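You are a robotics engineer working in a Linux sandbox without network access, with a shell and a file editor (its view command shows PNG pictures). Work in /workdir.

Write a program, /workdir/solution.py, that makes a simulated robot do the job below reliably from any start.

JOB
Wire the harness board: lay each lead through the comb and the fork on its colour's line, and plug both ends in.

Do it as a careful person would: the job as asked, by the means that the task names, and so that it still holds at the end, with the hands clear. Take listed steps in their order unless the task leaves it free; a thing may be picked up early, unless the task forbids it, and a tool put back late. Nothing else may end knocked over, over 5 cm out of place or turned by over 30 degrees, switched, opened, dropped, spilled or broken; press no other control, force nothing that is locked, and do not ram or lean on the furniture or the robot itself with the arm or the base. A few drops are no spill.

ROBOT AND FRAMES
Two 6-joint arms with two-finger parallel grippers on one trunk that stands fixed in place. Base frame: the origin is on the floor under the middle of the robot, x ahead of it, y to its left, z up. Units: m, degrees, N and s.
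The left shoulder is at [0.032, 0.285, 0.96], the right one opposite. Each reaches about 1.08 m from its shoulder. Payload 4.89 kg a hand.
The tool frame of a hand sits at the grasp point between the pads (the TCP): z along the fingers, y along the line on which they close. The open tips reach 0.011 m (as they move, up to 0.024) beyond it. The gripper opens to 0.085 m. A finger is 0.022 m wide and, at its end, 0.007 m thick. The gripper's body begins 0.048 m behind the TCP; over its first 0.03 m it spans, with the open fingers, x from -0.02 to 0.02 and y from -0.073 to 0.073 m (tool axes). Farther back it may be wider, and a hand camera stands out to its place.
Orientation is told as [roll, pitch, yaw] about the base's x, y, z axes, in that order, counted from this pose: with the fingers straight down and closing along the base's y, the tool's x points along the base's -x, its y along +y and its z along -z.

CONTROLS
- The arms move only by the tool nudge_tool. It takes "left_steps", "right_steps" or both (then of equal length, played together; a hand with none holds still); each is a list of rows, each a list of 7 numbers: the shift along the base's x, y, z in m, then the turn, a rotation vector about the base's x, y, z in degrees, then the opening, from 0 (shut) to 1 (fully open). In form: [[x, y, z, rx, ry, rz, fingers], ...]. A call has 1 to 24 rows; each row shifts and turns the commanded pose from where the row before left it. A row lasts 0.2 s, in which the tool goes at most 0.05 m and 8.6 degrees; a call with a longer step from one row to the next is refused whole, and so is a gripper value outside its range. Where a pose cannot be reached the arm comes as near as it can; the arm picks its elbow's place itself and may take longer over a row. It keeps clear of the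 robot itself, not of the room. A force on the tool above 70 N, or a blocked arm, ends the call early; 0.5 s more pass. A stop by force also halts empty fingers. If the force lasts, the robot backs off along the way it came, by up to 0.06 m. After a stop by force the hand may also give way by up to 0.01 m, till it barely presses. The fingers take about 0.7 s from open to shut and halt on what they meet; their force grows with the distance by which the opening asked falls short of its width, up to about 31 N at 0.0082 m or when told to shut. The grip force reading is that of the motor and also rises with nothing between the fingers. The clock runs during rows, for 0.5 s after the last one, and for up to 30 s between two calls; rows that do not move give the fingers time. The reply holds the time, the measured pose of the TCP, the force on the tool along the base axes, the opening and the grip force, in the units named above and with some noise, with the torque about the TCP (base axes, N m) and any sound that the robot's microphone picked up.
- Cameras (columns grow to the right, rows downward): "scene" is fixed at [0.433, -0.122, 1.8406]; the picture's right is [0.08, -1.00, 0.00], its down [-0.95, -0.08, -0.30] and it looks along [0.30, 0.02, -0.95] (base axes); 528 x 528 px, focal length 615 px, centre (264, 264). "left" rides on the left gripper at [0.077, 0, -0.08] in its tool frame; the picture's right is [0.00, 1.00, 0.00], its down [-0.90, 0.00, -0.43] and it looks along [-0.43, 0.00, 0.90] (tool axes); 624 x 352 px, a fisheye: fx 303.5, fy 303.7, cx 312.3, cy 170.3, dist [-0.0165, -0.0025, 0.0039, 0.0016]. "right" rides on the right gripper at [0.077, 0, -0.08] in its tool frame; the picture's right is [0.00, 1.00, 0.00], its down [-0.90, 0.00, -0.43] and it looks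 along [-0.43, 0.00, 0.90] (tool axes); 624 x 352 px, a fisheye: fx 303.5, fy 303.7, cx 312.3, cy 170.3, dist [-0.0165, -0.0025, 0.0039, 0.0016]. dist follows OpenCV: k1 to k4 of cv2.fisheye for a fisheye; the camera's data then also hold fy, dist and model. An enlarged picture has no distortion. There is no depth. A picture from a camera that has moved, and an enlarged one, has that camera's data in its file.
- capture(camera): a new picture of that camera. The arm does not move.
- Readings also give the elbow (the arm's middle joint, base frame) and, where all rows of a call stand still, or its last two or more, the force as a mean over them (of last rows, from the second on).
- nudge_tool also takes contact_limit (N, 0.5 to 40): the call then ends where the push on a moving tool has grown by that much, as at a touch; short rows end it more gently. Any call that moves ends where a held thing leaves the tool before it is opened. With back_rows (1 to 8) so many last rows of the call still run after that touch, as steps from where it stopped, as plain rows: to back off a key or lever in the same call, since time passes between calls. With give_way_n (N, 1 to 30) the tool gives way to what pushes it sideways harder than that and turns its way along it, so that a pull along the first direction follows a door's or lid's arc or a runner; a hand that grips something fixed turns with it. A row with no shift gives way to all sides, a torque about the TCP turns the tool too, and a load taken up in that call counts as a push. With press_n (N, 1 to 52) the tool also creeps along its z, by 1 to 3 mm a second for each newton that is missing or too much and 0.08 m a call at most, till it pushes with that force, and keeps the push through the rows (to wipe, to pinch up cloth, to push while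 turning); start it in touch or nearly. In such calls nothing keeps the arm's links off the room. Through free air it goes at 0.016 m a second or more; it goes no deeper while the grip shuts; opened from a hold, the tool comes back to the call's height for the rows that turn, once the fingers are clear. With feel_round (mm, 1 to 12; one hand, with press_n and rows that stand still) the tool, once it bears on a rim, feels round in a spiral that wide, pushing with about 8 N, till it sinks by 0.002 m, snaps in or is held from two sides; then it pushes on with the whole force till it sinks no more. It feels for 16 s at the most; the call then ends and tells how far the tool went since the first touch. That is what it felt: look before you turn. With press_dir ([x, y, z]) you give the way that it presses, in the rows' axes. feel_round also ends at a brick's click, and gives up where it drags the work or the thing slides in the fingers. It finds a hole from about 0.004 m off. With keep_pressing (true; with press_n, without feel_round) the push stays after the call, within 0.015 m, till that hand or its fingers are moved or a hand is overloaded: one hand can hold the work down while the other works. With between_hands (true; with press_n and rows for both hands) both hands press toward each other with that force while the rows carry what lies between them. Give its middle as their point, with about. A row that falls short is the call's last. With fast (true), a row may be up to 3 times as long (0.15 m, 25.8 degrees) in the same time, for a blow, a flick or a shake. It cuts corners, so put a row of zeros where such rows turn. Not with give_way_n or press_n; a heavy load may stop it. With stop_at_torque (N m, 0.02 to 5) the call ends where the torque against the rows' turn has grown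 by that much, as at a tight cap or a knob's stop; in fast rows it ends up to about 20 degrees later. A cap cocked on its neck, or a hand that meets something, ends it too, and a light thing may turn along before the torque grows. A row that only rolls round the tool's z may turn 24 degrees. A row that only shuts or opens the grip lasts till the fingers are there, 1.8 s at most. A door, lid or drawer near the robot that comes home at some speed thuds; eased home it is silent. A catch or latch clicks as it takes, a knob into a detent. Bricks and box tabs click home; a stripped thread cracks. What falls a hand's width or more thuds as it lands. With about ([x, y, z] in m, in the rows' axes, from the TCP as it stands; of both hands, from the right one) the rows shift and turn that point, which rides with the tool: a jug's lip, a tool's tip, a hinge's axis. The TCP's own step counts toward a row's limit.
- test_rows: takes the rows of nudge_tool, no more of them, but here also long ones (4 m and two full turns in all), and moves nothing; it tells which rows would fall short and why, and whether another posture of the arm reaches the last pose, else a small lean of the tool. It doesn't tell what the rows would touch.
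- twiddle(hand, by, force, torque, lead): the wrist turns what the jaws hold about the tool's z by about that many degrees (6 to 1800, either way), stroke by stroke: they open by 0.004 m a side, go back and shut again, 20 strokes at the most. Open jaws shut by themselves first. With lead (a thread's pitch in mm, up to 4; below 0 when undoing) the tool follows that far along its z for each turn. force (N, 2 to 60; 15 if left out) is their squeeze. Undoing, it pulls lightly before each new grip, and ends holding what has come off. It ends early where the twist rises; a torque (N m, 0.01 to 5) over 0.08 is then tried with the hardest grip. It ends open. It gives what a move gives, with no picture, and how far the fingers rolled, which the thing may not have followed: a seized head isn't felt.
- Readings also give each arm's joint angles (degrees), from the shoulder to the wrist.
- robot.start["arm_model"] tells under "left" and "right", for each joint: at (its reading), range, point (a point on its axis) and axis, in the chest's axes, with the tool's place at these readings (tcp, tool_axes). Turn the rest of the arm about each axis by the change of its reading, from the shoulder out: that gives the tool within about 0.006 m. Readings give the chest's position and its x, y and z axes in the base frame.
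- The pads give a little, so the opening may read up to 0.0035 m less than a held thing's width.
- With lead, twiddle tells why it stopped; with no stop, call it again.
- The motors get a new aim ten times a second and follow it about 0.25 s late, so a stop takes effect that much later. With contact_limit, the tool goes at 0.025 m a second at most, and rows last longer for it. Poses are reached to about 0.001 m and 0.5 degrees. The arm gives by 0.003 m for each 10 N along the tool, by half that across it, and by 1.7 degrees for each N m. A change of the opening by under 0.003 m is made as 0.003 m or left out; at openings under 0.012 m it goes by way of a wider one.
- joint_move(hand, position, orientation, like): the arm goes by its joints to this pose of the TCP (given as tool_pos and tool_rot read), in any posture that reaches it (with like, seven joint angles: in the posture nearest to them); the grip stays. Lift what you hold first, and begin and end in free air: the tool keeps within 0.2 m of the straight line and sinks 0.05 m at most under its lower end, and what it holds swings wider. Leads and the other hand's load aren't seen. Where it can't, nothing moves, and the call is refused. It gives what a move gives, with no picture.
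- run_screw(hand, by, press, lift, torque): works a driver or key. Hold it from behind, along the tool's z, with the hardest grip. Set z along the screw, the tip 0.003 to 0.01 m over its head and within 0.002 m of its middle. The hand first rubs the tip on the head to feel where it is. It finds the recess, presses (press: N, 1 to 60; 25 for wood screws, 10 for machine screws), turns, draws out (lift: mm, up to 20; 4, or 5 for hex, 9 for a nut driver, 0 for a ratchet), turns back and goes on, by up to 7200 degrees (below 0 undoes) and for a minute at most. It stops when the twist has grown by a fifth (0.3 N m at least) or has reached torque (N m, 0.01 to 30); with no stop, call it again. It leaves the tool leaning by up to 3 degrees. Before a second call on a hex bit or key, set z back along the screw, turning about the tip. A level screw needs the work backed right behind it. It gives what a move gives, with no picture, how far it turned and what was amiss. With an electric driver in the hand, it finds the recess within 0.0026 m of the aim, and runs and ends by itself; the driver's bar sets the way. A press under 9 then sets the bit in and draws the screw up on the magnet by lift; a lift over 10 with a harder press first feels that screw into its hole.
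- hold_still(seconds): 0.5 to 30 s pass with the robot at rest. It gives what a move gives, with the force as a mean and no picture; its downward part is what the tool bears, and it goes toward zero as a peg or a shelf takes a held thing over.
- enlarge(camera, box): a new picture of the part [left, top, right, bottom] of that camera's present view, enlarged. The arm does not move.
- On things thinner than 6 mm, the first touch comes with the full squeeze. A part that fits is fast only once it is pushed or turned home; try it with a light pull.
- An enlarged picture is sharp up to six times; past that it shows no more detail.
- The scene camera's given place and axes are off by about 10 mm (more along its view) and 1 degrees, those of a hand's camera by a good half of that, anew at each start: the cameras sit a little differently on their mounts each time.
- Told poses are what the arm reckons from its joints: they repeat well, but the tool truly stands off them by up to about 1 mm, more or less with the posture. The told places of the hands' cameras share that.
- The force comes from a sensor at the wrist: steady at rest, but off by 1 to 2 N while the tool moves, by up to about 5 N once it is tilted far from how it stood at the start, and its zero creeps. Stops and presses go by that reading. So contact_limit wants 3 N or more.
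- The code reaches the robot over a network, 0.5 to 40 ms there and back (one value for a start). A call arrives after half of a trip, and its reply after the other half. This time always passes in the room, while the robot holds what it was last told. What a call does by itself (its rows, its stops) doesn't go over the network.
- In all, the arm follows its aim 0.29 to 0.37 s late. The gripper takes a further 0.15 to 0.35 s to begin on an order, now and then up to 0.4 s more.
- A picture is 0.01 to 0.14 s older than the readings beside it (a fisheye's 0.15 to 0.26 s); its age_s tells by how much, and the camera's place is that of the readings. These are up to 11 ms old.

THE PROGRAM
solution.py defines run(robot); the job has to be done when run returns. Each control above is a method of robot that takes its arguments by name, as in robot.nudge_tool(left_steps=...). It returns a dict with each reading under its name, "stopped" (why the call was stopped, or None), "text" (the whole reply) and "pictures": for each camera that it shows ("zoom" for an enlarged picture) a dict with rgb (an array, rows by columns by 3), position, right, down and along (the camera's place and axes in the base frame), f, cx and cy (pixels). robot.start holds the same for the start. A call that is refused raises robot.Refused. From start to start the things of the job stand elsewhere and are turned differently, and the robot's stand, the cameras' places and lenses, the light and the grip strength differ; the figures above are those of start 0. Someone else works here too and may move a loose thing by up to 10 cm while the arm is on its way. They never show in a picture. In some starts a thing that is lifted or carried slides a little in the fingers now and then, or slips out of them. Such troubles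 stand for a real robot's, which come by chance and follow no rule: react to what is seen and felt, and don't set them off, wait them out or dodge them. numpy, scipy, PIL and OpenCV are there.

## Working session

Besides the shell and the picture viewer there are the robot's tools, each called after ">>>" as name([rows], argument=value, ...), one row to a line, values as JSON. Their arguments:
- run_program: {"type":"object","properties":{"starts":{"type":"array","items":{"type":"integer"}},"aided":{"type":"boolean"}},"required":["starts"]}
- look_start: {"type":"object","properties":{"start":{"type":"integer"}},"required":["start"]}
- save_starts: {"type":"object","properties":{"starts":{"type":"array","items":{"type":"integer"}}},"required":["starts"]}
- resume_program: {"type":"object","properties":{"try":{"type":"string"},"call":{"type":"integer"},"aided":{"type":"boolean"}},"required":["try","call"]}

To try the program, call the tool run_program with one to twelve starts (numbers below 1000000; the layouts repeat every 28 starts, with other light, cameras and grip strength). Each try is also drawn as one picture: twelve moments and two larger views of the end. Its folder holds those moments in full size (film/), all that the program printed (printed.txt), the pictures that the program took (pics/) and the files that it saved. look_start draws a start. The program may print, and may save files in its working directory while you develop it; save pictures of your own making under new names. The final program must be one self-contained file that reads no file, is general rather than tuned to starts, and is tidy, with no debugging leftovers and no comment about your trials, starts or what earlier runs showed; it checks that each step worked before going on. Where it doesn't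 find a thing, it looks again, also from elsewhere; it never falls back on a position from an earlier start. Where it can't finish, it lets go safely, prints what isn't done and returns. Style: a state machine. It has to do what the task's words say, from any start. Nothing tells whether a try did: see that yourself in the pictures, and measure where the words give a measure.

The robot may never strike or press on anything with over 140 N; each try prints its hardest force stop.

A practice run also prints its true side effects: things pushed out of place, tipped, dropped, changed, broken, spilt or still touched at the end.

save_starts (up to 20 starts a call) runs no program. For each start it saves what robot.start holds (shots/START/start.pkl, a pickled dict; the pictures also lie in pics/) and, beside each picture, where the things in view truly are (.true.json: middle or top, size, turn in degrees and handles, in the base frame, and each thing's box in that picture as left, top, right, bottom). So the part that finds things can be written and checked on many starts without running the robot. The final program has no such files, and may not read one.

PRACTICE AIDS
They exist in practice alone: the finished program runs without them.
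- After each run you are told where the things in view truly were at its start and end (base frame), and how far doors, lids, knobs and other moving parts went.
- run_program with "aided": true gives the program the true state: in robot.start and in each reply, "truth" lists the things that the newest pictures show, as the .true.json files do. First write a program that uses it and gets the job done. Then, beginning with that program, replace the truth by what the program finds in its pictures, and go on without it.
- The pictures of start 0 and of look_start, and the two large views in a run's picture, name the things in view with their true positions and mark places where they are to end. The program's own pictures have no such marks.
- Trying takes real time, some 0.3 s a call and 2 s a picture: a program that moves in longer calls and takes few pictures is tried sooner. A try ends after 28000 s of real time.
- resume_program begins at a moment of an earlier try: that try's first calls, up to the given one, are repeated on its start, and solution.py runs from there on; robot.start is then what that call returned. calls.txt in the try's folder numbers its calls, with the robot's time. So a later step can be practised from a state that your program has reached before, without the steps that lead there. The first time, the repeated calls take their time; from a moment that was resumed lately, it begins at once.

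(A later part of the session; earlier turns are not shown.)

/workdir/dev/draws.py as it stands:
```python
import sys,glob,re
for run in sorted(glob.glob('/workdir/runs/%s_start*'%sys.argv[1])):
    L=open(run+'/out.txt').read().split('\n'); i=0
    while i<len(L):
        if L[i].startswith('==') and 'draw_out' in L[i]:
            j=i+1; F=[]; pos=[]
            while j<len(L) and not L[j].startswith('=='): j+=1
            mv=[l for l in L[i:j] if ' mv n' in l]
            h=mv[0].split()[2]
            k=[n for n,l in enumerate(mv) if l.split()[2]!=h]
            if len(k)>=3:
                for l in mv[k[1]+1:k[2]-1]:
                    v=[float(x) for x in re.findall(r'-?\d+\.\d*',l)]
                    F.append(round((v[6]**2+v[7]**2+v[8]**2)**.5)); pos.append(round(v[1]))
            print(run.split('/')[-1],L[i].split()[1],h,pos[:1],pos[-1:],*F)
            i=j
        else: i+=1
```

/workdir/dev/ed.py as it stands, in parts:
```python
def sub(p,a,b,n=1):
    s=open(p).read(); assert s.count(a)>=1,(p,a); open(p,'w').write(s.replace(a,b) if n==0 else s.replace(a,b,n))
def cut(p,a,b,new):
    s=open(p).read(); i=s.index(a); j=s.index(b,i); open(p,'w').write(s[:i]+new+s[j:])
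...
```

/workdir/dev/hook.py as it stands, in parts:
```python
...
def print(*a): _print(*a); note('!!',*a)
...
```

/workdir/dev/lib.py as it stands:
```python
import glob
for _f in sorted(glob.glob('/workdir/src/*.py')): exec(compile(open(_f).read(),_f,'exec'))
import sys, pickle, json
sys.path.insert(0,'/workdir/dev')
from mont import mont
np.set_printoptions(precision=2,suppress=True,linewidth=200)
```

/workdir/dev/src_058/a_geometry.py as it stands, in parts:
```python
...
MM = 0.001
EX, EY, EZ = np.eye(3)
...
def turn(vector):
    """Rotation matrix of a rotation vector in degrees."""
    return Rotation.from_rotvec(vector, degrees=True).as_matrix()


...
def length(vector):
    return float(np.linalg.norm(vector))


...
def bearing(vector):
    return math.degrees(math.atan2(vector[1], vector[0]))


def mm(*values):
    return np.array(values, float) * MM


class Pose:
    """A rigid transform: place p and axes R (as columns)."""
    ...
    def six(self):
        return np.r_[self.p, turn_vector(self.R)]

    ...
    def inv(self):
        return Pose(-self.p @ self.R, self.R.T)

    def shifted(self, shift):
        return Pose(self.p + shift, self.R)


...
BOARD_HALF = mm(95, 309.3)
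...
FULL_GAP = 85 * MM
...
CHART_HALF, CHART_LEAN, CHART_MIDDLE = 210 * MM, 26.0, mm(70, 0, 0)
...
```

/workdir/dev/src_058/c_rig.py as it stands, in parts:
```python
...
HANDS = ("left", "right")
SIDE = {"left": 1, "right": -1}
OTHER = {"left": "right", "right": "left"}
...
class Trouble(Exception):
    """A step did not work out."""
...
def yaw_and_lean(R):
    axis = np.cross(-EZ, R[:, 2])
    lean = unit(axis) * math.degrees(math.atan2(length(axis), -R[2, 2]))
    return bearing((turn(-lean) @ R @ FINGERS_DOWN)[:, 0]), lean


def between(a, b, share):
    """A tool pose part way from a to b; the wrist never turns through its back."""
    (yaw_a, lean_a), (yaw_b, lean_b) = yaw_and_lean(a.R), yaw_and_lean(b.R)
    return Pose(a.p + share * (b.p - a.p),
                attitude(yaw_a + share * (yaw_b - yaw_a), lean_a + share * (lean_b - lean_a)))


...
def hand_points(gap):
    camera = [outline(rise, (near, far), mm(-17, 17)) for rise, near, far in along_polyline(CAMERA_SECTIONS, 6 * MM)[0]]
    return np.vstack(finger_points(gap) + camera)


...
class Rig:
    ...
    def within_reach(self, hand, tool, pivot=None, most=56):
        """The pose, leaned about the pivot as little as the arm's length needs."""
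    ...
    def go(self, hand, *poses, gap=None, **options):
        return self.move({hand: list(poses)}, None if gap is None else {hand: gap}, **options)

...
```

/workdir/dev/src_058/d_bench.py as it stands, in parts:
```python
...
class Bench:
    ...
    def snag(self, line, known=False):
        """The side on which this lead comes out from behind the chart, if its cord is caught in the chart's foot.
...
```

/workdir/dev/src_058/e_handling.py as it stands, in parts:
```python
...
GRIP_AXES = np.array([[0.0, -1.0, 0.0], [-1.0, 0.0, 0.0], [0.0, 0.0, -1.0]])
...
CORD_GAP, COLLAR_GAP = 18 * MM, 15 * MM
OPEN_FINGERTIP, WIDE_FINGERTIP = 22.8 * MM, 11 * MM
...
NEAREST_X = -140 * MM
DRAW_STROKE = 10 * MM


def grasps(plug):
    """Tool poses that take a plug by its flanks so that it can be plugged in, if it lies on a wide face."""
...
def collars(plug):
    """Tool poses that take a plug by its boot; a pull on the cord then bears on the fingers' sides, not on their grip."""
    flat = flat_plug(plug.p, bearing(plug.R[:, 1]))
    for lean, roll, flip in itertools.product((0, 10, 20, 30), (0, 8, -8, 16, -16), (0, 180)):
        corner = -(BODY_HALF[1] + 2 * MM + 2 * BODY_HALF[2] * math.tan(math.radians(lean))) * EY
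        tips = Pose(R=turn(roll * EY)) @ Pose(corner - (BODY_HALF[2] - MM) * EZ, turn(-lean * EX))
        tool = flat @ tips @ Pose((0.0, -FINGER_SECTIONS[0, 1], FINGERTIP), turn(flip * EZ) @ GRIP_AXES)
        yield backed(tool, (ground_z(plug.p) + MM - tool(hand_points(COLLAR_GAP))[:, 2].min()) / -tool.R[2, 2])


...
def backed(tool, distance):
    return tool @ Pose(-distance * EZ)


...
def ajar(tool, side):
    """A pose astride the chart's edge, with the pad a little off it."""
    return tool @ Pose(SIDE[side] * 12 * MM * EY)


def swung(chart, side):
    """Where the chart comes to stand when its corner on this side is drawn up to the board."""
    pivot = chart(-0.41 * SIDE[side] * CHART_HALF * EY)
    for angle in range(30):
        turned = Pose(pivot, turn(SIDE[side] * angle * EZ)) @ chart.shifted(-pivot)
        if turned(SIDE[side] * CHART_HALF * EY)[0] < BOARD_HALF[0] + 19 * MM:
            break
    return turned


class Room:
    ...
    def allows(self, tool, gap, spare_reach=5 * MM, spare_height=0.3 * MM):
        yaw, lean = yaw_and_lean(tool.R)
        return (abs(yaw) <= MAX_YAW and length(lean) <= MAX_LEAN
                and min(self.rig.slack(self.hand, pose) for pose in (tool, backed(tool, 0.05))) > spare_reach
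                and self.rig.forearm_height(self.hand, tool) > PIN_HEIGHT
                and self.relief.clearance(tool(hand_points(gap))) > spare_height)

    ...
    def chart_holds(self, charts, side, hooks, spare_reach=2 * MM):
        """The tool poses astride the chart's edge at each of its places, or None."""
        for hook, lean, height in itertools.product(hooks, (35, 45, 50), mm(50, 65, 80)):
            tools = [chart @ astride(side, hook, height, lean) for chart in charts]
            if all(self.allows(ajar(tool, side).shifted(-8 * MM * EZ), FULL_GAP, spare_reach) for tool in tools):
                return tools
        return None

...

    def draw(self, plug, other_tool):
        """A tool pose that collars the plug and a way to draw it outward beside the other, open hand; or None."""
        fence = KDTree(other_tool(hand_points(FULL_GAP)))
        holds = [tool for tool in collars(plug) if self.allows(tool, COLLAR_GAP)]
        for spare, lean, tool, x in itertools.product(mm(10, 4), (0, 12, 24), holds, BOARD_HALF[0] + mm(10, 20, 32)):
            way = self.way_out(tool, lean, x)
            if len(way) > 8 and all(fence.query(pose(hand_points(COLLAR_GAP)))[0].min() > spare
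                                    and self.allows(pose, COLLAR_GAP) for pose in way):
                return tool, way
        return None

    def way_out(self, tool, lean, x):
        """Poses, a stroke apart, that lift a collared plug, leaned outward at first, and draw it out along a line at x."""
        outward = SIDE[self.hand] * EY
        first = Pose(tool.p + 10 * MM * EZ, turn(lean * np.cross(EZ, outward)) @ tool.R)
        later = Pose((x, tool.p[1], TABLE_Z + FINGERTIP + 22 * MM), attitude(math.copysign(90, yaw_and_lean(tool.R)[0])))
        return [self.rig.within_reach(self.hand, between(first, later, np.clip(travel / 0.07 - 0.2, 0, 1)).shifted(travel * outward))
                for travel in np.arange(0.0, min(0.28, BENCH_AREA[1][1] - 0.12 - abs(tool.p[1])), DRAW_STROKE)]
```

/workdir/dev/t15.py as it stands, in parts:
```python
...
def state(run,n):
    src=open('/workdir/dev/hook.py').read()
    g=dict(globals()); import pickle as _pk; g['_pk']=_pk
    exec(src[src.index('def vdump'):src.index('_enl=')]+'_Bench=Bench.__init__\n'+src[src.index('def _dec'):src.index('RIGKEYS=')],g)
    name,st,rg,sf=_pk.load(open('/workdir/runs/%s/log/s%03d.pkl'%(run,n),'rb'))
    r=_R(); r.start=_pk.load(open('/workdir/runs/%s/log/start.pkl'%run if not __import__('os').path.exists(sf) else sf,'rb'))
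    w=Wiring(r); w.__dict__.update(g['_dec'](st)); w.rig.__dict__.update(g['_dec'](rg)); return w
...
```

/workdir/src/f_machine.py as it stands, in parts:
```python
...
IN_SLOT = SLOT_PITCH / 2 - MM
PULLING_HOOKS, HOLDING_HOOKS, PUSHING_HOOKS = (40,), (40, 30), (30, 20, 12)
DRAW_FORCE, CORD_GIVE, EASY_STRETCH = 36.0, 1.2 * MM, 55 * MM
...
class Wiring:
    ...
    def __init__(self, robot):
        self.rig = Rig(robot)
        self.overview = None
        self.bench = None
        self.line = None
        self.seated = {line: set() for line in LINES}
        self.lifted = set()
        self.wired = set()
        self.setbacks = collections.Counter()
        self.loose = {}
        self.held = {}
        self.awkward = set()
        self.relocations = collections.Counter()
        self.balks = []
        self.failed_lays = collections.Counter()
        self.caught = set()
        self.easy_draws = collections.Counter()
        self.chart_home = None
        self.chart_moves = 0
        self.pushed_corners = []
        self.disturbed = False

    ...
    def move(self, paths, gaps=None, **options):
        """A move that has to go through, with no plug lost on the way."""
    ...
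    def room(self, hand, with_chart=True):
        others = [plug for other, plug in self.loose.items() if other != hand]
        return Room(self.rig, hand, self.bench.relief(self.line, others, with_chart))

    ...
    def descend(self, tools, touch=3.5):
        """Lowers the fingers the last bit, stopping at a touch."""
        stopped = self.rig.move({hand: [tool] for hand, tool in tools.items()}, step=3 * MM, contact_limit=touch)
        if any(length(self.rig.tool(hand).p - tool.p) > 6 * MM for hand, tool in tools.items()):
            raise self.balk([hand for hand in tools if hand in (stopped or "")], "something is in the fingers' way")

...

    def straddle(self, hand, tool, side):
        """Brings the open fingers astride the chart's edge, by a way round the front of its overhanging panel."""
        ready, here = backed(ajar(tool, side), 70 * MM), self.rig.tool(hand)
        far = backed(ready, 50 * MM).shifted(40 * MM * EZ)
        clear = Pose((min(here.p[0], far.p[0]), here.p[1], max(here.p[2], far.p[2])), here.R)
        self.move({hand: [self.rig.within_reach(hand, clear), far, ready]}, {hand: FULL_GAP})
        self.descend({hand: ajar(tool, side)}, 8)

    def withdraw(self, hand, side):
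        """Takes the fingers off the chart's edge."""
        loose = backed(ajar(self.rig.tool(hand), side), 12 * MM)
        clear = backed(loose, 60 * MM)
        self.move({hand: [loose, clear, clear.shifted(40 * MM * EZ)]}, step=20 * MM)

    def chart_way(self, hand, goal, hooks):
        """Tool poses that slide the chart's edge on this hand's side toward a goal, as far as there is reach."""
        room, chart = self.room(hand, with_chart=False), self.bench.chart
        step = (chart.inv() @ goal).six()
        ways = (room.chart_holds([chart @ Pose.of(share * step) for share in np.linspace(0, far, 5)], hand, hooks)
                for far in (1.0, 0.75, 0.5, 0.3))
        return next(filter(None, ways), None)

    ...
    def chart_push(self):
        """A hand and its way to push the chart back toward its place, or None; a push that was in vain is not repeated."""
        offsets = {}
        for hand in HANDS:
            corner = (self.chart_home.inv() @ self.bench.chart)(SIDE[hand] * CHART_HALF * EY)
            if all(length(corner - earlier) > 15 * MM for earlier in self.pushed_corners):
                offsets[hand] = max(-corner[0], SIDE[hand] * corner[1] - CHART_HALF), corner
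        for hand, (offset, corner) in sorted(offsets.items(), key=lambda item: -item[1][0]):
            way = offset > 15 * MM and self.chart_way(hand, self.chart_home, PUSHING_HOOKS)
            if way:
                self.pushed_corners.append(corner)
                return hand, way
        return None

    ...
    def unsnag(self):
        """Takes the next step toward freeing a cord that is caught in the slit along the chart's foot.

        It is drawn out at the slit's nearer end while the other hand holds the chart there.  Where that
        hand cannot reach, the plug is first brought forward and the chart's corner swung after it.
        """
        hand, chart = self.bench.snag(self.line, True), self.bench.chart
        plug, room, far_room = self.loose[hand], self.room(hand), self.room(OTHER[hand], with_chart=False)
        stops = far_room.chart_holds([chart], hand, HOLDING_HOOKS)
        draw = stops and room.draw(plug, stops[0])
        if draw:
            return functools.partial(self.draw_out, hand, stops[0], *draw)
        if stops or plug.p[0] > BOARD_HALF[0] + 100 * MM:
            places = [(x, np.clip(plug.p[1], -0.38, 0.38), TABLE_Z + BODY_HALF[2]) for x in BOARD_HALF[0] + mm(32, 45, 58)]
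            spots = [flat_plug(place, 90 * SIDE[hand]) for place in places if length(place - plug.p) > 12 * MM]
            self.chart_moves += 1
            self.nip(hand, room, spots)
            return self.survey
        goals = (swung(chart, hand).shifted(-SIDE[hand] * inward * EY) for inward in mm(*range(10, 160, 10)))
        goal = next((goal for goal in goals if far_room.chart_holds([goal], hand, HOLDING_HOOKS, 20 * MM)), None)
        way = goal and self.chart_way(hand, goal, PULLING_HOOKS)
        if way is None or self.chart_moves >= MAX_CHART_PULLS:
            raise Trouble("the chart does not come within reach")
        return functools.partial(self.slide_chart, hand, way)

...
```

```bash
cd /workdir; cat > dev/t74.py <<'E'
exec(open('/workdir/dev/t15.py').read())
np.set_printoptions(precision=0,suppress=True,linewidth=200)
for run,n in (('059_start31',390),('059_start31',405),('059_start3',394),('059_start3',409),('059_start255',390),('059_start255',418),('059_start285',253),('059_start285',267)):
    w=state(run,n); print(run,n,'home',w.chart_home.six()[[0,1,5]]*[1e3,1e3,1],'now',w.bench.chart.six()[[0,1,5]]*[1e3,1e3,1])
    off=w.chart_home.inv()@w.bench.chart
    for hand in HANDS:
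        corner=off(SIDE[hand]*CHART_HALF*EY)
        if max(-corner[0], SIDE[hand] * corner[1] - CHART_HALF)<0.015: continue
        for extra,hooks in ((0,PUSHING_HOOKS),(0.025,PUSHING_HOOKS),(0,(12,20,30)),(0.01,(20,30,12))):
            way=w.chart_way(hand,w.chart_home@Pose(extra*EX),hooks)
            if way:
                P=way[0]; ch=w.bench.chart; tip=ch.inv()(P((0,-SIDE[hand]*FULL_GAP/2,WIDE_FINGERTIP)))
                lag=tip[2]*math.tan(math.radians(CHART_LEAN))-tip[0]
            print('   ',hand,extra,hooks,way and [p.p*1e3 for p in (way[0],way[-1])],way and yaw_and_lean(way[0].R),way and 'lag %.0f'%(lag*1e3))
E
python3 dev/t74.py; grep -A4 "slide_chart $" runs/059_start255/out.txt | cut -c1-120;  grep -A4 "slide_chart $" runs/059_start3/out.txt | cut -c1-120
```

```text
059_start31 390 home [228.  10.   1.] now [ 209. -120.   24.]
    left 0 (30, 20, 12) [array([162.,  44.,  60.]), array([249., 180.,  60.])] (-5.953847254979987, array([ -5., -45.,   0.])) lag 21
    left 0.025 (30, 20, 12) [array([161.,  42.,  48.]), array([244., 147.,  48.])] (4.046152745020011, array([  3., -45.,   0.])) lag 10
    left 0 (12, 20, 30) [array([165.,  43.,  49.]), array([251., 178.,  49.])] (12.046152745020006, array([  9., -44.,   0.])) lag 1
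    left 0.01 (20, 30, 12) [array([153.,  39.,  32.]), array([225., 147.,  32.])] (4.046152745020013, array([  2., -35.,   0.])) lag 12
    right 0 (30, 20, 12) None None None
    right 0.025 (30, 20, 12) None None None
    right 0 (12, 20, 30) None None None
    right 0.01 (20, 30, 12) None None None
059_start31 405 home [228.  10.   1.] now [244. -66.  12.]
    left 0 (30, 20, 12) [array([219., 102.,  30.]), array([235., 179.,  30.])] (-18.231711067979347, array([-14., -43.,   0.])) lag 21
    left 0.025 (30, 20, 12) [array([219., 102.,  30.]), array([239., 142.,  30.])] (-18.231711067979347, array([-14., -43.,   0.])) lag 21
    left 0 (12, 20, 30) [array([224., 102.,  33.]), array([240., 178.,  33.])] (-8.231711067979344, array([ -6., -45.,   0.])) lag 10
    left 0.01 (20, 30, 12) [array([224., 102.,  33.]), array([250., 179.,  33.])] (-8.231711067979344, array([ -6., -45.,   0.])) lag 10
    right 0 (30, 20, 12) None None None
    right 0.025 (30, 20, 12) None None None
    right 0 (12, 20, 30) None None None
    right 0.01 (20, 30, 12) None None None
059_start3 394 home [228.  10.   1.] now [ 180. -120.   17.]
    left 0 (30, 20, 12) [array([152.,  48.,  60.]), array([248., 179.,  60.])] (-12.52279414422479, array([-10., -44.,   0.])) lag 21
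    left 0.025 (30, 20, 12) [array([152.,  48.,  60.]), array([243., 148.,  60.])] (-12.52279414422479, array([-10., -44.,   0.])) lag 21
    left 0 (12, 20, 30) [array([161.,  50.,  64.]), array([257., 178.,  64.])] (5.477205855775208, array([  4., -45.,   0.])) lag 1
    left 0.01 (20, 30, 12) [array([157.,  49.,  63.]), array([237., 147.,  63.])] (-2.5227941442247896, array([ -2., -45.,   0.])) lag 10
    right 0 (30, 20, 12) [array([ 240., -279.,   30.]), array([ 241., -160.,   30.])] (47.4772058557752, array([ 33., -30.,   0.])) lag 21
    right 0.025 (30, 20, 12) [array([ 240., -279.,   30.]), array([ 260., -190.,   30.])] (47.4772058557752, array([ 33., -30.,   0.])) lag 21
    right 0 (12, 20, 30) [array([ 247., -275.,   34.]), array([ 250., -158.,   34.])] (29.477205855775203, array([ 17., -30.,   0.])) lag 2
    right 0.01 (20, 30, 12) [array([ 244., -276.,   33.]), array([ 256., -158.,   33.])] (37.47720585577522, array([ 27., -36.,   0.])) lag 10
059_start3 409 home [228.  10.   1.] now [188.   1.  11.]
    left 0 (30, 20, 12) [array([173., 170.,  45.]), array([241., 179.,  45.])] (-19.286876977208962, array([-15., -42.,   0.])) lag 21
    left 0.025 (30, 20, 12) [array([173., 170.,  45.]), array([243., 178.,  45.])] (-19.286876977208962, array([-15., -42.,   0.])) lag 21
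    left 0 (12, 20, 30) [array([175., 169.,  34.]), array([243., 178.,  34.])] (-1.286876977208964, array([ -1., -45.,   0.])) lag 1
    left 0.01 (20, 30, 12) [array([171., 169.,  33.]), array([249., 178.,  33.])] (-9.286876977208962, array([ -7., -44.,   0.])) lag 10
059_start255 390 home [227.  10.   1.] now [ 213. -179.   21.]
    left 0 (30, 20, 12) [array([174., -12.,  60.]), array([249., 179.,  60.])] (-8.54003926951429, array([ -7., -45.,   0.])) lag 21
    left 0.025 (30, 20, 12) [array([168., -15.,  46.]), array([242., 133.,  46.])] (-8.540039269514288, array([ -7., -49.,   0.])) lag 21
    left 0 (12, 20, 30) [array([174., -12.,  60.]), array([249., 179.,  60.])] (-8.54003926951429, array([ -7., -45.,   0.])) lag 21
    left 0.01 (20, 30, 12) [array([168., -15.,  46.]), array([252., 179.,  46.])] (-8.540039269514288, array([ -7., -49.,   0.])) lag 21
    right 0 (30, 20, 12) None None None
    right 0.025 (30, 20, 12) None None None
    right 0 (12, 20, 30) None None None
    right 0.01 (20, 30, 12) None None None
059_start255 418 home [227.  10.   1.] now [236. -92.   9.]
    left 0 (30, 20, 12) None None None
    left 0.025 (30, 20, 12) None None None
    left 0 (12, 20, 30) None None None
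    left 0.01 (20, 30, 12) None None None
    right 0 (30, 20, 12) [array([ 276., -256.,   33.]), array([ 244., -158.,   33.])] (28.55796512345823, array([ 22., -40.,   0.])) lag 10
    right 0.025 (30, 20, 12) [array([ 276., -256.,   33.]), array([ 269., -158.,   33.])] (28.55796512345823, array([ 22., -40.,   0.])) lag 10
    right 0 (12, 20, 30) [array([ 280., -255.,   34.]), array([ 248., -158.,   34.])] (20.55796512345823, array([ 16., -42.,   0.])) lag 1
    right 0.01 (20, 30, 12) [array([ 276., -256.,   33.]), array([ 254., -158.,   33.])] (28.55796512345823, array([ 22., -40.,   0.])) lag 10
059_start285 253 home [265.  17. -13.] now [228.  96. -30.]
    left 0 (30, 20, 12) None None None
    left 0.025 (30, 20, 12) None None None
    left 0 (12, 20, 30) None None None
    left 0.01 (20, 30, 12) None None None
    right 0 (30, 20, 12) [array([150., -55.,  29.]), array([ 234., -151.,   29.])] (-0.13754586708490707, array([ -0., -35.,   0.])) lag 23
    right 0.025 (30, 20, 12) [array([150., -55.,  29.]), array([ 258., -157.,   29.])] (-0.13754586708490707, array([ -0., -35.,   0.])) lag 23
    right 0 (12, 20, 30) [array([165., -62.,  49.]), array([ 251., -153.,   49.])] (-18.137545867084903, array([-11., -33.,   0.])) lag 2
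    right 0.01 (20, 30, 12) [array([161., -60.,  47.]), array([ 257., -155.,   47.])] (-10.137545867084905, array([ -6., -34.,   0.])) lag 12
059_start285 267 home [265.  17. -13.] now [261.  45. -16.]
    left 0 (30, 20, 12) None None None
    left 0.025 (30, 20, 12) None None None
    left 0 (12, 20, 30) None None None
    left 0.01 (20, 30, 12) None None None
    right 0 (30, 20, 12) [array([ 222., -121.,   29.]), array([ 234., -151.,   29.])] (13.827840984217442, array([  8., -34.,   0.])) lag 23
    right 0.025 (30, 20, 12) [array([ 222., -121.,   29.]), array([ 258., -157.,   29.])] (13.827840984217442, array([  8., -34.,   0.])) lag 23
    right 0 (12, 20, 30) [array([ 232., -121.,   34.]), array([ 244., -151.,   34.])] (-4.172159015782555, array([ -3., -35.,   0.])) lag 2
    right 0.01 (20, 30, 12) [array([ 227., -121.,   32.]), array([ 249., -153.,   32.])] (3.8278409842174432, array([  2., -35.,   0.])) lag 12
== n390 t610 slide_chart 
       mv n391 l [126.3   7.3 110.1] err [-0.4  0.5  0.4] F [1.7 1.5 0.6] gap 85.3
       mv n392 l [176.6   0.7  59.6] err [ 0.9  1.3 -0.6] F [0.2 2.1 1.6] gap 85.3
       mv n394 l [249.6 178.4  60.8] err [ 0.6 -0.8  0.6] F [ 0.9  0.9 -0. ] gap 85.3
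       mv n395 l [210.6 213.5 151.3] err [-0.7 -0.1 -0.7] F [0.5 1.4 0.2] gap 85.3
--
== n418 t663 slide_chart 
       mv n419 r [ 236.9 -290.1   82.3] err [-1.2  0.2  0.3] F [-1.   0.  -0.3] gap 85.3
       mv n420 r [ 282.3 -266.8   32.1] err [ 0.7 -0.1 -0.4] F [-1.3 -0.5 -0.5] gap 85.3
       mv n422 r [ 244.7 -159.3   32.6] err [ 0.3 -0.9  0.1] F [-0.6 -0.7 -0.1] gap 85.3
       mv n423 r [ 201.7 -188.3  122.2] err [ 0.6  0.5 -0.9] F [-0.1 -0.3 -1.1] gap 85.3
== n394 t596 slide_chart 
       mv n395 r [ 215.2 -324.6   80. ] err [ 0.1 -1.   0.3] F [ 1.8 -0.1  0.6] gap 85.1
       mv n396 r [ 249.1 -285.8   29.7] err [ 0.5  1.3 -0.5] F [ 1.6 -0.9  0.5] gap 85.1
       mv n398 r [ 240.3 -160.1   30.7] err [-0.8 -0.6  0.5] F [1.2 0.2 0.2] gap 85.1
       mv n399 r [ 203.4 -196.8  120.9] err [ 0.2  0.  -0.9] F [ 1.7 -0.9 -0.5] gap 85.1
--
== n409 t621 slide_chart 
       mv n410 l [129.3 198.   94.3] err [-0.9  0.3 -0.4] F [-1.3  0.8  0.8] gap 85.1
       mv n411 l [177.6 181.3  47.1] err [ 0.8 -0.   1.9] F [-1.9  0.5  1. ] gap 85.1
       mv n412 l [240.9 179.8  45.3] err [-0.1  0.7  0.1] F [-2.4  0.7  1.3] gap 85.1
       mv n413 l [203.2 214.  135.7] err [ 1.  -0.7 -0.7] F [-1.2  0.9  0.3] gap 85.1
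```

```bash
cd /workdir; mkdir -p dev/src_059 && cp src/*.py dev/src_059/; cat dev/ed.py; cat > /tmp/e1.py <<'E'
exec(open('/workdir/dev/ed.py').read())
sub(H,'''    for lean, roll, flip in itertools.product((0, 10, 20, 30), (0, 8, -8, 16, -16), (0, 180)):''','''    for lean, roll in itertools.product((0, 10, 20, 30), (0, 8, -8, 16, -16)):''')
sub(H,'''FINGERTIP), turn(flip * EZ) @ GRIP_AXES)''','''FINGERTIP), GRIP_AXES)''')
sub(H,'''DRAW_STROKE = 10 * MM
''','''DRAW_STROKE = 10 * MM
OPEN_HAND = np.clip(hand_points(FULL_GAP), (-1, -75 * MM, -1), (1, 75 * MM, WIDE_FINGERTIP))
MAX_CROWDING = 45
''')
sub(H,'''def swung(chart, side):''','''def way_astride(tool, side):
    """The poses by which the fingers come astride the chart's edge, round the front of its overhanging panel."""
    ready = backed(ajar(tool, side), 70 * MM)
    return [backed(ready, 50 * MM).shifted(40 * MM * EZ), ready, ajar(tool, side)]


def swung(chart, side):''')
cut(H,'''    def draw(self, plug, other_tool):''','''    def way_out(self, tool, lean, x):''','''    def draw(self, plug, other_way):
        """A tool pose that collars the plug and the way to draw it outward that least crowds the other hand; or None."""
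        passing = [between(a, b, share) for a, b in zip(other_way, other_way[1:]) for share in np.linspace(0, 1, 4)]
        fence = KDTree(np.vstack([tool(OPEN_HAND) for tool in passing]))

        def crowding(tool):
            return np.sum(fence.query(tool(hand_points(COLLAR_GAP)))[0] < 10 * MM)

        holds = [tool for tool in collars(plug) if self.allows(tool, COLLAR_GAP)]
        plans = [(tool, self.way_out(tool, lean, x))
                 for lean, tool, x in itertools.product((0, 12, 24), holds, BOARD_HALF[0] + mm(10, 20, 32))]
        for tool, way in sorted((plan for plan in plans if len(plan[1]) > 8), key=lambda plan: crowding(plan[1][0])):
            if all(crowding(pose) < MAX_CROWDING and self.allows(pose, COLLAR_GAP) for pose in way):
                return tool, way
        return None

''')
cut(M,'''    def straddle(self, hand, tool, side):''','''    def withdraw(self, hand, side):''','''    def straddle(self, hand, tool, side):
        """Brings the open fingers astride the chart's edge."""
        (far, ready, there), here = way_astride(tool, side), self.rig.tool(hand)
        clear = Pose((min(here.p[0], far.p[0]), here.p[1], max(here.p[2], far.p[2])), here.R)
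        self.move({hand: [self.rig.within_reach(hand, clear), far]}, {hand: FULL_GAP}, settle=1)
        if self.rig.go(hand, ready, contact_limit=8):
            self.rig.go(hand, far)
            raise Trouble("something is in the way to the chart")
        self.descend({hand: there}, 8)

''')
sub(M,'''room.draw(plug, stops[0])''','''room.draw(plug, way_astride(stops[0], hand) + stops)''')
cut(M,'''        offsets = {}
        for hand in HANDS:
            corner''','''            if way:
                self.pushed_corners''','''        pushes = []
        for hand in HANDS:
            corner = (self.chart_home.inv() @ self.bench.chart)(SIDE[hand] * CHART_HALF * EY)
            if all(length(corner - earlier) > 15 * MM for earlier in self.pushed_corners):
                pushes += [(-corner[0], hand, corner, BACKWARD_HOOKS),
                           (SIDE[hand] * corner[1] - CHART_HALF, hand, corner, SIDEWARD_HOOKS)]
        for offset, hand, corner, hooks in sorted(pushes, key=lambda push: -push[0]):
            way = offset > 15 * MM and self.chart_way(hand, self.chart_home, hooks)
''')
sub(M,'''PULLING_HOOKS, HOLDING_HOOKS, PUSHING_HOOKS = (40,), (40, 30), (30, 20, 12)''','''PULLING_HOOKS, HOLDING_HOOKS, SIDEWARD_HOOKS, BACKWARD_HOOKS = (40,), (40, 30), (30, 20, 12), (12, 20, 30)''')
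E
python3 /tmp/e1.py; cat dev/lib.py | head -20; cat > dev/t75.py <<'E'
exec(open('/workdir/dev/t15.py').read())
import time
np.set_printoptions(precision=0,suppress=True,linewidth=200)
import re,glob
for d in sorted(glob.glob('/workdir/runs/05[59]_*')):
  for n in re.findall(r'== n(\d+) t\d+ unsnag',open(d+'/out.txt').read()):
    run=d.split('/')[-1]; n=int(n)
    w=state(run,n); hand=w.bench.snag(w.line,True)
    plug=w.loose[hand]; room=w.room(hand); far=w.room(OTHER[hand],with_chart=False)
    stops=far.chart_holds([w.bench.chart],hand,HOLDING_HOOKS)
    if not stops: continue
    t=time.time(); dr=room.draw(plug,way_astride(stops[0],hand)+stops)
    print(run,n,hand,(plug.p*1e3).round(),round(bearing(plug.R[:,1])),'stop',stops[0].p*1e3,dr and (yaw_and_lean(dr[0].R)[1],yaw_and_lean(dr[1][0].R)[1],dr[1][-1].p*1e3),'%.1fs'%(time.time()-t),flush=True)
E
python3 dev/t75.py
```

```text
def sub(p,a,b,n=1):
    s=open(p).read(); assert s.count(a)>=1,(p,a); open(p,'w').write(s.replace(a,b) if n==0 else s.replace(a,b,n))
def cut(p,a,b,new):
    s=open(p).read(); i=s.index(a); j=s.index(b,i); open(p,'w').write(s[:i]+new+s[j:])
G='src/a_geometry.py'; V='src/b_vision.py'; R='src/c_rig.py'; B='src/d_bench.py'; H='src/e_handling.py'; M='src/f_machine.py'; D='dev/hook.py'
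import glob
for _f in sorted(glob.glob('/workdir/src/*.py')): exec(compile(open(_f).read(),_f,'exec'))
import sys, pickle, json
sys.path.insert(0,'/workdir/dev')
from mont import mont
np.set_printoptions(precision=2,suppress=True,linewidth=200)
055_start117 218 right [ 164. -176.   -4.] -80 stop [140. -43.  41.] (array([20.,  4., -0.]), array([20.,  4., -0.]), array([ 105., -433.,   34.])) 0.8s
055_start227 267 left [121. 144.  -4.] 94 stop [137.  37.  41.] None 0.7s
055_start227 286 left [139. 148.  -4.] 85 stop [138.  39.  41.] None 0.5s
055_start227 305 left [126. 150.  -4.] 93 stop [138.  43.  41.] None 0.8s
055_start227 330 left [126. 150.  -4.] 93 stop [138.  45.  41.] None 0.6s
055_start227 349 left [139. 153.  -5.] 87 stop [138.  47.  41.] None 0.4s
055_start227 368 left [126. 155.  -4.] 94 stop [139.  51.  41.] None 0.6s
055_start227 387 left [139. 159.  -4.] 87 stop [139.  55.  41.] None 0.5s
055_start227 412 left [139. 159.  -4.] 87 stop [139.  55.  41.] None 0.5s
055_start227 431 left [128. 160.  -4.] 93 stop [139.  59.  41.] None 0.6s
055_start227 450 left [150. 163.  -4.] 84 stop [140.  59.  41.] None 0.4s
055_start227 469 left [127. 165.  -4.] 95 stop [143.  64.  43.] None 0.7s
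055_start227 494 left [127. 165.  -4.] 95 stop [143.  64.  43.] None 0.7s
055_start227 513 left [139. 167.  -4.] 88 stop [142.  65.  43.] None 0.6s
055_start227 532 left [127. 168.  -4.] 96 stop [143.  68.  43.] None 0.8s
055_start227 551 left [140. 171.  -4.] 87 stop [143.  71.  43.] None 0.6s
055_start227 576 left [140. 170.  -4.] 87 stop [143.  71.  43.] None 0.6s
055_start227 595 left [127. 173.  -4.] 95 stop [145.  74.  44.] None 0.8s
055_start229 218 right [ 175. -186.   -5.] -80 stop [144. -53.  41.] (array([20.,  4., -0.]), array([20.,  4., -0.]), array([ 115., -444.,   34.])) 0.6s
055_start229 266 right [ 122. -377.   -4.] -94 stop [168. -76.  46.] (array([ 0., -0.,  0.]), array([ 0., -0.,  0.]), array([ 105., -492.,   34.])) 0.7s
055_start229 345 right [ 119. -508.   -4.] -101 stop [140. -53.  26.] None 0.1s
055_start229 364 right [ 123. -380.   -3.] -145 stop [140. -51.  26.] None 0.0s
055_start3 278 left [123. 151.  -5.] 94 stop [138.  44.  41.] None 0.7s
055_start3 297 left [139. 154.  -4.] 86 stop [137.  44.  41.] None 0.2s
055_start3 316 left [151. 156.  -4.] 82 stop [138.  47.  41.] None 0.0s
055_start3 341 left [151. 156.  -3.] 82 stop [138.  47.  41.] None 0.0s
055_start3 360 left [126. 157.  -4.] 94 stop [138.  51.  41.] None 0.6s
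055_start3 379 left [142. 158.  -4.] 86 stop [138.  51.  41.] None 0.1s
055_start3 398 left [126. 159.  -4.] 94 stop [140.  54.  41.] None 0.7s
055_start3 423 left [127. 158.  -3.] 94 stop [141.  54.  41.] None 0.6s
055_start3 442 left [136. 159.  -4.] 89 stop [141.  53.  41.] None 0.4s
055_start3 461 left [151. 160.  -4.] 85 stop [141.  53.  41.] None 0.0s
055_start3 480 left [127. 161.  -4.] 94 stop [141.  56.  41.] None 0.7s
055_start3 505 left [127. 161.  -4.] 94 stop [141.  56.  41.] None 0.7s
055_start3 524 left [138. 162.  -5.] 88 stop [141.  56.  41.] None 0.4s
055_start3 578 left [128. 443.  -4.] 93 stop [137.  58.  43.] (array([ 0., -0.,  0.]), array([ 0., -0.,  0.]), array([106., 497.,  33.])) 0.7s
055_start31 311 left [123. 143.  -4.] 95 stop [141.  32.  41.] None 0.7s
055_start31 357 left [134. 310.  -4.] 73 stop [132.  38.  41.] (array([ 0., -0.,  0.]), array([-0., -2.,  0.]), array([105., 495.,  34.])) 0.3s
055_start5 218 right [ 169. -179.   -4.] -79 stop [142. -47.  41.] (array([20.,  4., -0.]), array([20.,  4., -0.]), array([ 115., -436.,   34.])) 0.7s
055_start59 279 left [123. 152.  -4.] 93 stop [138.  42.  41.] None 0.7s
055_start59 330 left [130. 431.  -4.] 88 stop [136.  48.  41.] (array([ 0., -0.,  0.]), array([ 0., -0.,  0.]), array([105., 495.,  34.])) 0.8s
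055_start87 270 left [121. 150.  -4.] 94 stop [137.  40.  41.] None 0.6s
055_start87 315 left [129. 328.  -4.] 74 stop [129.  46.  41.] (array([ 0., -0.,  0.]), array([ 0., -0.,  0.]), array([105., 493.,  34.])) 0.7s
059_start227 286 left [121. 145.  -4.] 94 stop [135.  37.  41.] None 0.8s
059_start227 306 left [114. 147.  -4.] 104 stop [136.  40.  41.] None 1.0s
059_start227 357 left [128. 435.  -4.] 83 stop [133.  39.  41.] (array([ 0., -0.,  0.]), array([ 0., -0.,  0.]), array([105., 499.,  34.])) 0.9s
059_start229 227 right [ 164. -190.   -4.] -82 stop [136. -50.  26.] (array([10.,  1., -0.]), array([10.,  1., -0.]), array([ 105., -445.,   34.])) 0.7s
059_start255 296 left [122. 139.  -4.] 95 stop [143.  29.  41.] None 0.7s
059_start255 350 left [128. 422.  -4.] 87 stop [142.  34.  41.] (array([ 0., -0.,  0.]), array([ 0., -0.,  0.]), array([105., 496.,  34.])) 0.8s
059_start257 222 right [ 170. -188.   -4.] -78 stop [135. -51.  26.] (array([10.,  2., -0.]), array([10.,  2., -0.]), array([ 105., -444.,   34.])) 0.7s
059_start283 327 left [126. 151.  -4.] 93 stop [137.  44.  41.] None 0.7s
059_start283 347 left [117. 155.  -5.] 99 stop [138.  48.  41.] None 0.8s
059_start283 414 left [126. 434.  -4.] 89 stop [127.  51.  26.] (array([ 0., -0.,  0.]), array([ 0., -0.,  0.]), array([105., 498.,  34.])) 0.8s
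059_start285 220 right [ 163. -186.   -4.] -81 stop [135. -48.  26.] (array([10.,  2., -0.]), array([10.,  2., -0.]), array([ 105., -442.,   34.])) 0.7s
059_start3 283 left [122. 147.  -4.] 94 stop [133.  39.  41.] None 0.7s
059_start3 337 left [ 97. 316.   6.] 101 stop [129.  42.  41.] None 0.0s
059_start3 356 left [128. 318.  -4.] 93 stop [130.  44.  41.] (array([ 0., -0.,  0.]), array([-0., -2.,  0.]), array([105., 492.,  34.])) 0.4s
059_start31 286 left [117. 140.  -4.] 95 stop [132.  33.  41.] None 0.7s
059_start31 330 left [130. 285.  -3.] 71 stop [129.  29.  41.] (array([ 0., -0.,  0.]), array([-0., -2.,  0.]), array([115., 491.,  34.])) 0.2s
059_start31 354 left [129. 286.  -4.] 72 stop [144.  40.  41.] (array([ 0., -0.,  0.]), array([-12.,  -0.,   0.]), array([105., 491.,  34.])) 0.2s
```

```bash
cd /workdir; python3 dev/draws.py 059 2>/dev/null | cut -c1-200 | head -30; cat > dev/t76.py <<'E'
exec(open('/workdir/dev/t15.py').read())
np.set_printoptions(precision=0,suppress=True,linewidth=200)
for run,n in (('059_start3',283),('059_start227',286),('059_start283',347),('055_start227',286)):
    w=state(run,n); hand=w.bench.snag(w.line,True)
    plug=w.loose[hand]; room=w.room(hand); far=w.room(OTHER[hand],with_chart=False)
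    stops=far.chart_holds([w.bench.chart],hand,HOLDING_HOOKS)
    ow=way_astride(stops[0],hand)+stops
    passing = [between(a, b, share) for a, b in zip(ow, ow[1:]) for share in np.linspace(0, 1, 4)]
    F=[KDTree(np.vstack([tool(OPEN_HAND) for tool in ts])) for ts in (passing,stops)]
    cr=lambda t,k=0: int(np.sum(F[k].query(t(hand_points(COLLAR_GAP)))[0] < 10 * MM))
    holds=[t for t in collars(plug) if room.allows(t,COLLAR_GAP)]
    plans=sorted([(t,l) for l in (0,12,24) for t in holds],key=lambda p:cr(room.way_out(p[0],p[1],0.105)[0]))
    print(run,n)
    for t,l in plans[:2]:
      for x in (0.105,0.127):
        way=room.way_out(t,l,x); print('  ',yaw_and_lean(way[0].R)[1],x,[cr(p) for p in way[:12]],[cr(p,1) for p in way[:12]],''.join('.' if room.allows(p,COLLAR_GAP) else 'X' for p in way))
E
python3 dev/t76.py
```

```text
059_start227 n286 l [] []
059_start227 n306 l [136] [408] 3 10 17 18 13 16 15 17 21 13 13 14 16 11 17 11 17 21 25 27 23 27 29 32 33 33 1 1
059_start227 n357 l [419] [470] 1 1 1 1 1 1
059_start229 n227 r [-174] [-317] 7 9 10 9 16 22 20 11 18 1 1 1 1 1 1
059_start255 n296 l [127] [397] 2 5 10 15 17 19 17 21 25 26 23 23 23 23 24 25 28 28 30 31 33 34 1 1 0 0 1 1
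059_start255 n350 l [407] [458] 1 1 0 2 1 1
059_start257 n222 r [-174] [-295] 2 8 9 7 8 12 15 0 1 1 1 0 1
059_start283 n327 l [] []
059_start283 n347 l [143] [413] 2 7 13 17 19 20 21 23 25 27 12 15 16 15 17 17 13 15 20 22 26 29 28 26 27 28 1 1
059_start283 n414 l [418] [469] 1 0 1 1 0 1
059_start285 n220 r [-172] [-294] 4 8 9 9 8 11 14 1 0 1 1 0 0
059_start3 n283 l [134] [385] 1 7 13 15 12 16 19 20 22 13 18 20 22 23 25 27 29 30 22 25 27 15 15 25 24 0
059_start3 n356 l [300] [461] 3 9 11 10 11 14 20 25 27 34 34 1 1 0 1 1 1
059_start31 n286 l [129] [313] 2 8 13 12 13 16 12 18 22 25 23 24 24 27 28 28 30 31 32 33 39
059_start31 n330 l [] []
059_start31 n354 l [270] [412] 1 3 6 9 8 14 19 23 26 1 0 1 1 0 0
059_start3 283
   [-54.  -3.   0.] 0.105 [26, 2, 0, 2, 26, 43, 58, 74, 101, 94, 68, 39] [0, 0, 0, 0, 0, 0, 0, 0, 0, 0, 0, 0] .............................
   [-54.  -3.   0.] 0.127 [26, 2, 0, 0, 9, 16, 33, 44, 59, 62, 38, 18] [0, 0, 0, 0, 0, 0, 0, 0, 0, 0, 0, 0] .............................
   [-53. -11.   0.] 0.105 [53, 4, 0, 22, 46, 58, 68, 77, 94, 91, 66, 37] [0, 0, 0, 0, 0, 0, 0, 0, 0, 0, 0, 0] .............................
   [-53. -11.   0.] 0.127 [53, 4, 0, 16, 36, 40, 43, 51, 59, 61, 39, 17] [0, 0, 0, 0, 0, 0, 0, 0, 0, 0, 0, 0] .............................
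059_start227 286
   [-54.  -2.   0.] 0.105 [27, 2, 0, 8, 33, 49, 58, 79, 108, 103, 72, 45] [0, 0, 0, 0, 0, 0, 0, 0, 0, 0, 0, 0] .............................
   [-54.  -2.   0.] 0.127 [27, 2, 0, 2, 14, 20, 41, 54, 68, 59, 43, 20] [0, 0, 0, 0, 0, 0, 0, 0, 0, 0, 0, 0] .............................
   [ -9. -17.   0.] 0.105 [62, 49, 61, 80, 95, 115, 133, 158, 147, 109, 83, 54] [46, 29, 0, 0, 0, 0, 0, 0, 0, 0, 0, 0] .............................
   [ -9. -17.   0.] 0.127 [62, 49, 60, 74, 84, 94, 102, 115, 86, 64, 48, 29] [46, 29, 0, 0, 0, 0, 0, 0, 0, 0, 0, 0] .............................
059_start283 347
   [-54.  -5.   0.] 0.105 [33, 0, 0, 14, 38, 53, 68, 91, 125, 109, 83, 54] [0, 0, 0, 0, 0, 0, 0, 0, 0, 0, 0, 0] .............................
   [-54.  -5.   0.] 0.127 [33, 0, 0, 10, 25, 32, 41, 57, 77, 64, 50, 27] [0, 0, 0, 0, 0, 0, 0, 0, 0, 0, 0, 0] .............................
   [ -9. -16.   0.] 0.105 [54, 44, 50, 73, 86, 107, 126, 154, 170, 136, 100, 69] [41, 24, 2, 0, 0, 0, 0, 0, 0, 0, 0, 0] .............................
   [ -9. -16.   0.] 0.127 [54, 44, 52, 70, 73, 85, 96, 120, 113, 80, 61, 41] [41, 24, 2, 0, 0, 0, 0, 0, 0, 0, 0, 0] .............................
055_start227 286
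   [-55.  -5.   0.] 0.105 [47, 4, 0, 0, 32, 50, 64, 80, 103, 97, 72, 41] [3, 0, 0, 0, 0, 0, 0, 0, 0, 0, 0, 0] .............................
   [-55.  -5.   0.] 0.127 [47, 4, 0, 0, 19, 35, 44, 51, 68, 61, 43, 15] [3, 0, 0, 0, 0, 0, 0, 0, 0, 0, 0, 0] .............................
   [-55. -13.   0.] 0.105 [64, 4, 0, 6, 43, 66, 76, 88, 104, 93, 67, 34] [0, 0, 0, 0, 0, 0, 0, 0, 0, 0, 0, 0] XX...........................
   [-55. -13.   0.] 0.127 [64, 4, 0, 4, 32, 47, 52, 51, 64, 57, 38, 15] [0, 0, 0, 0, 0, 0, 0, 0, 0, 0, 0, 0] XX...........................
```

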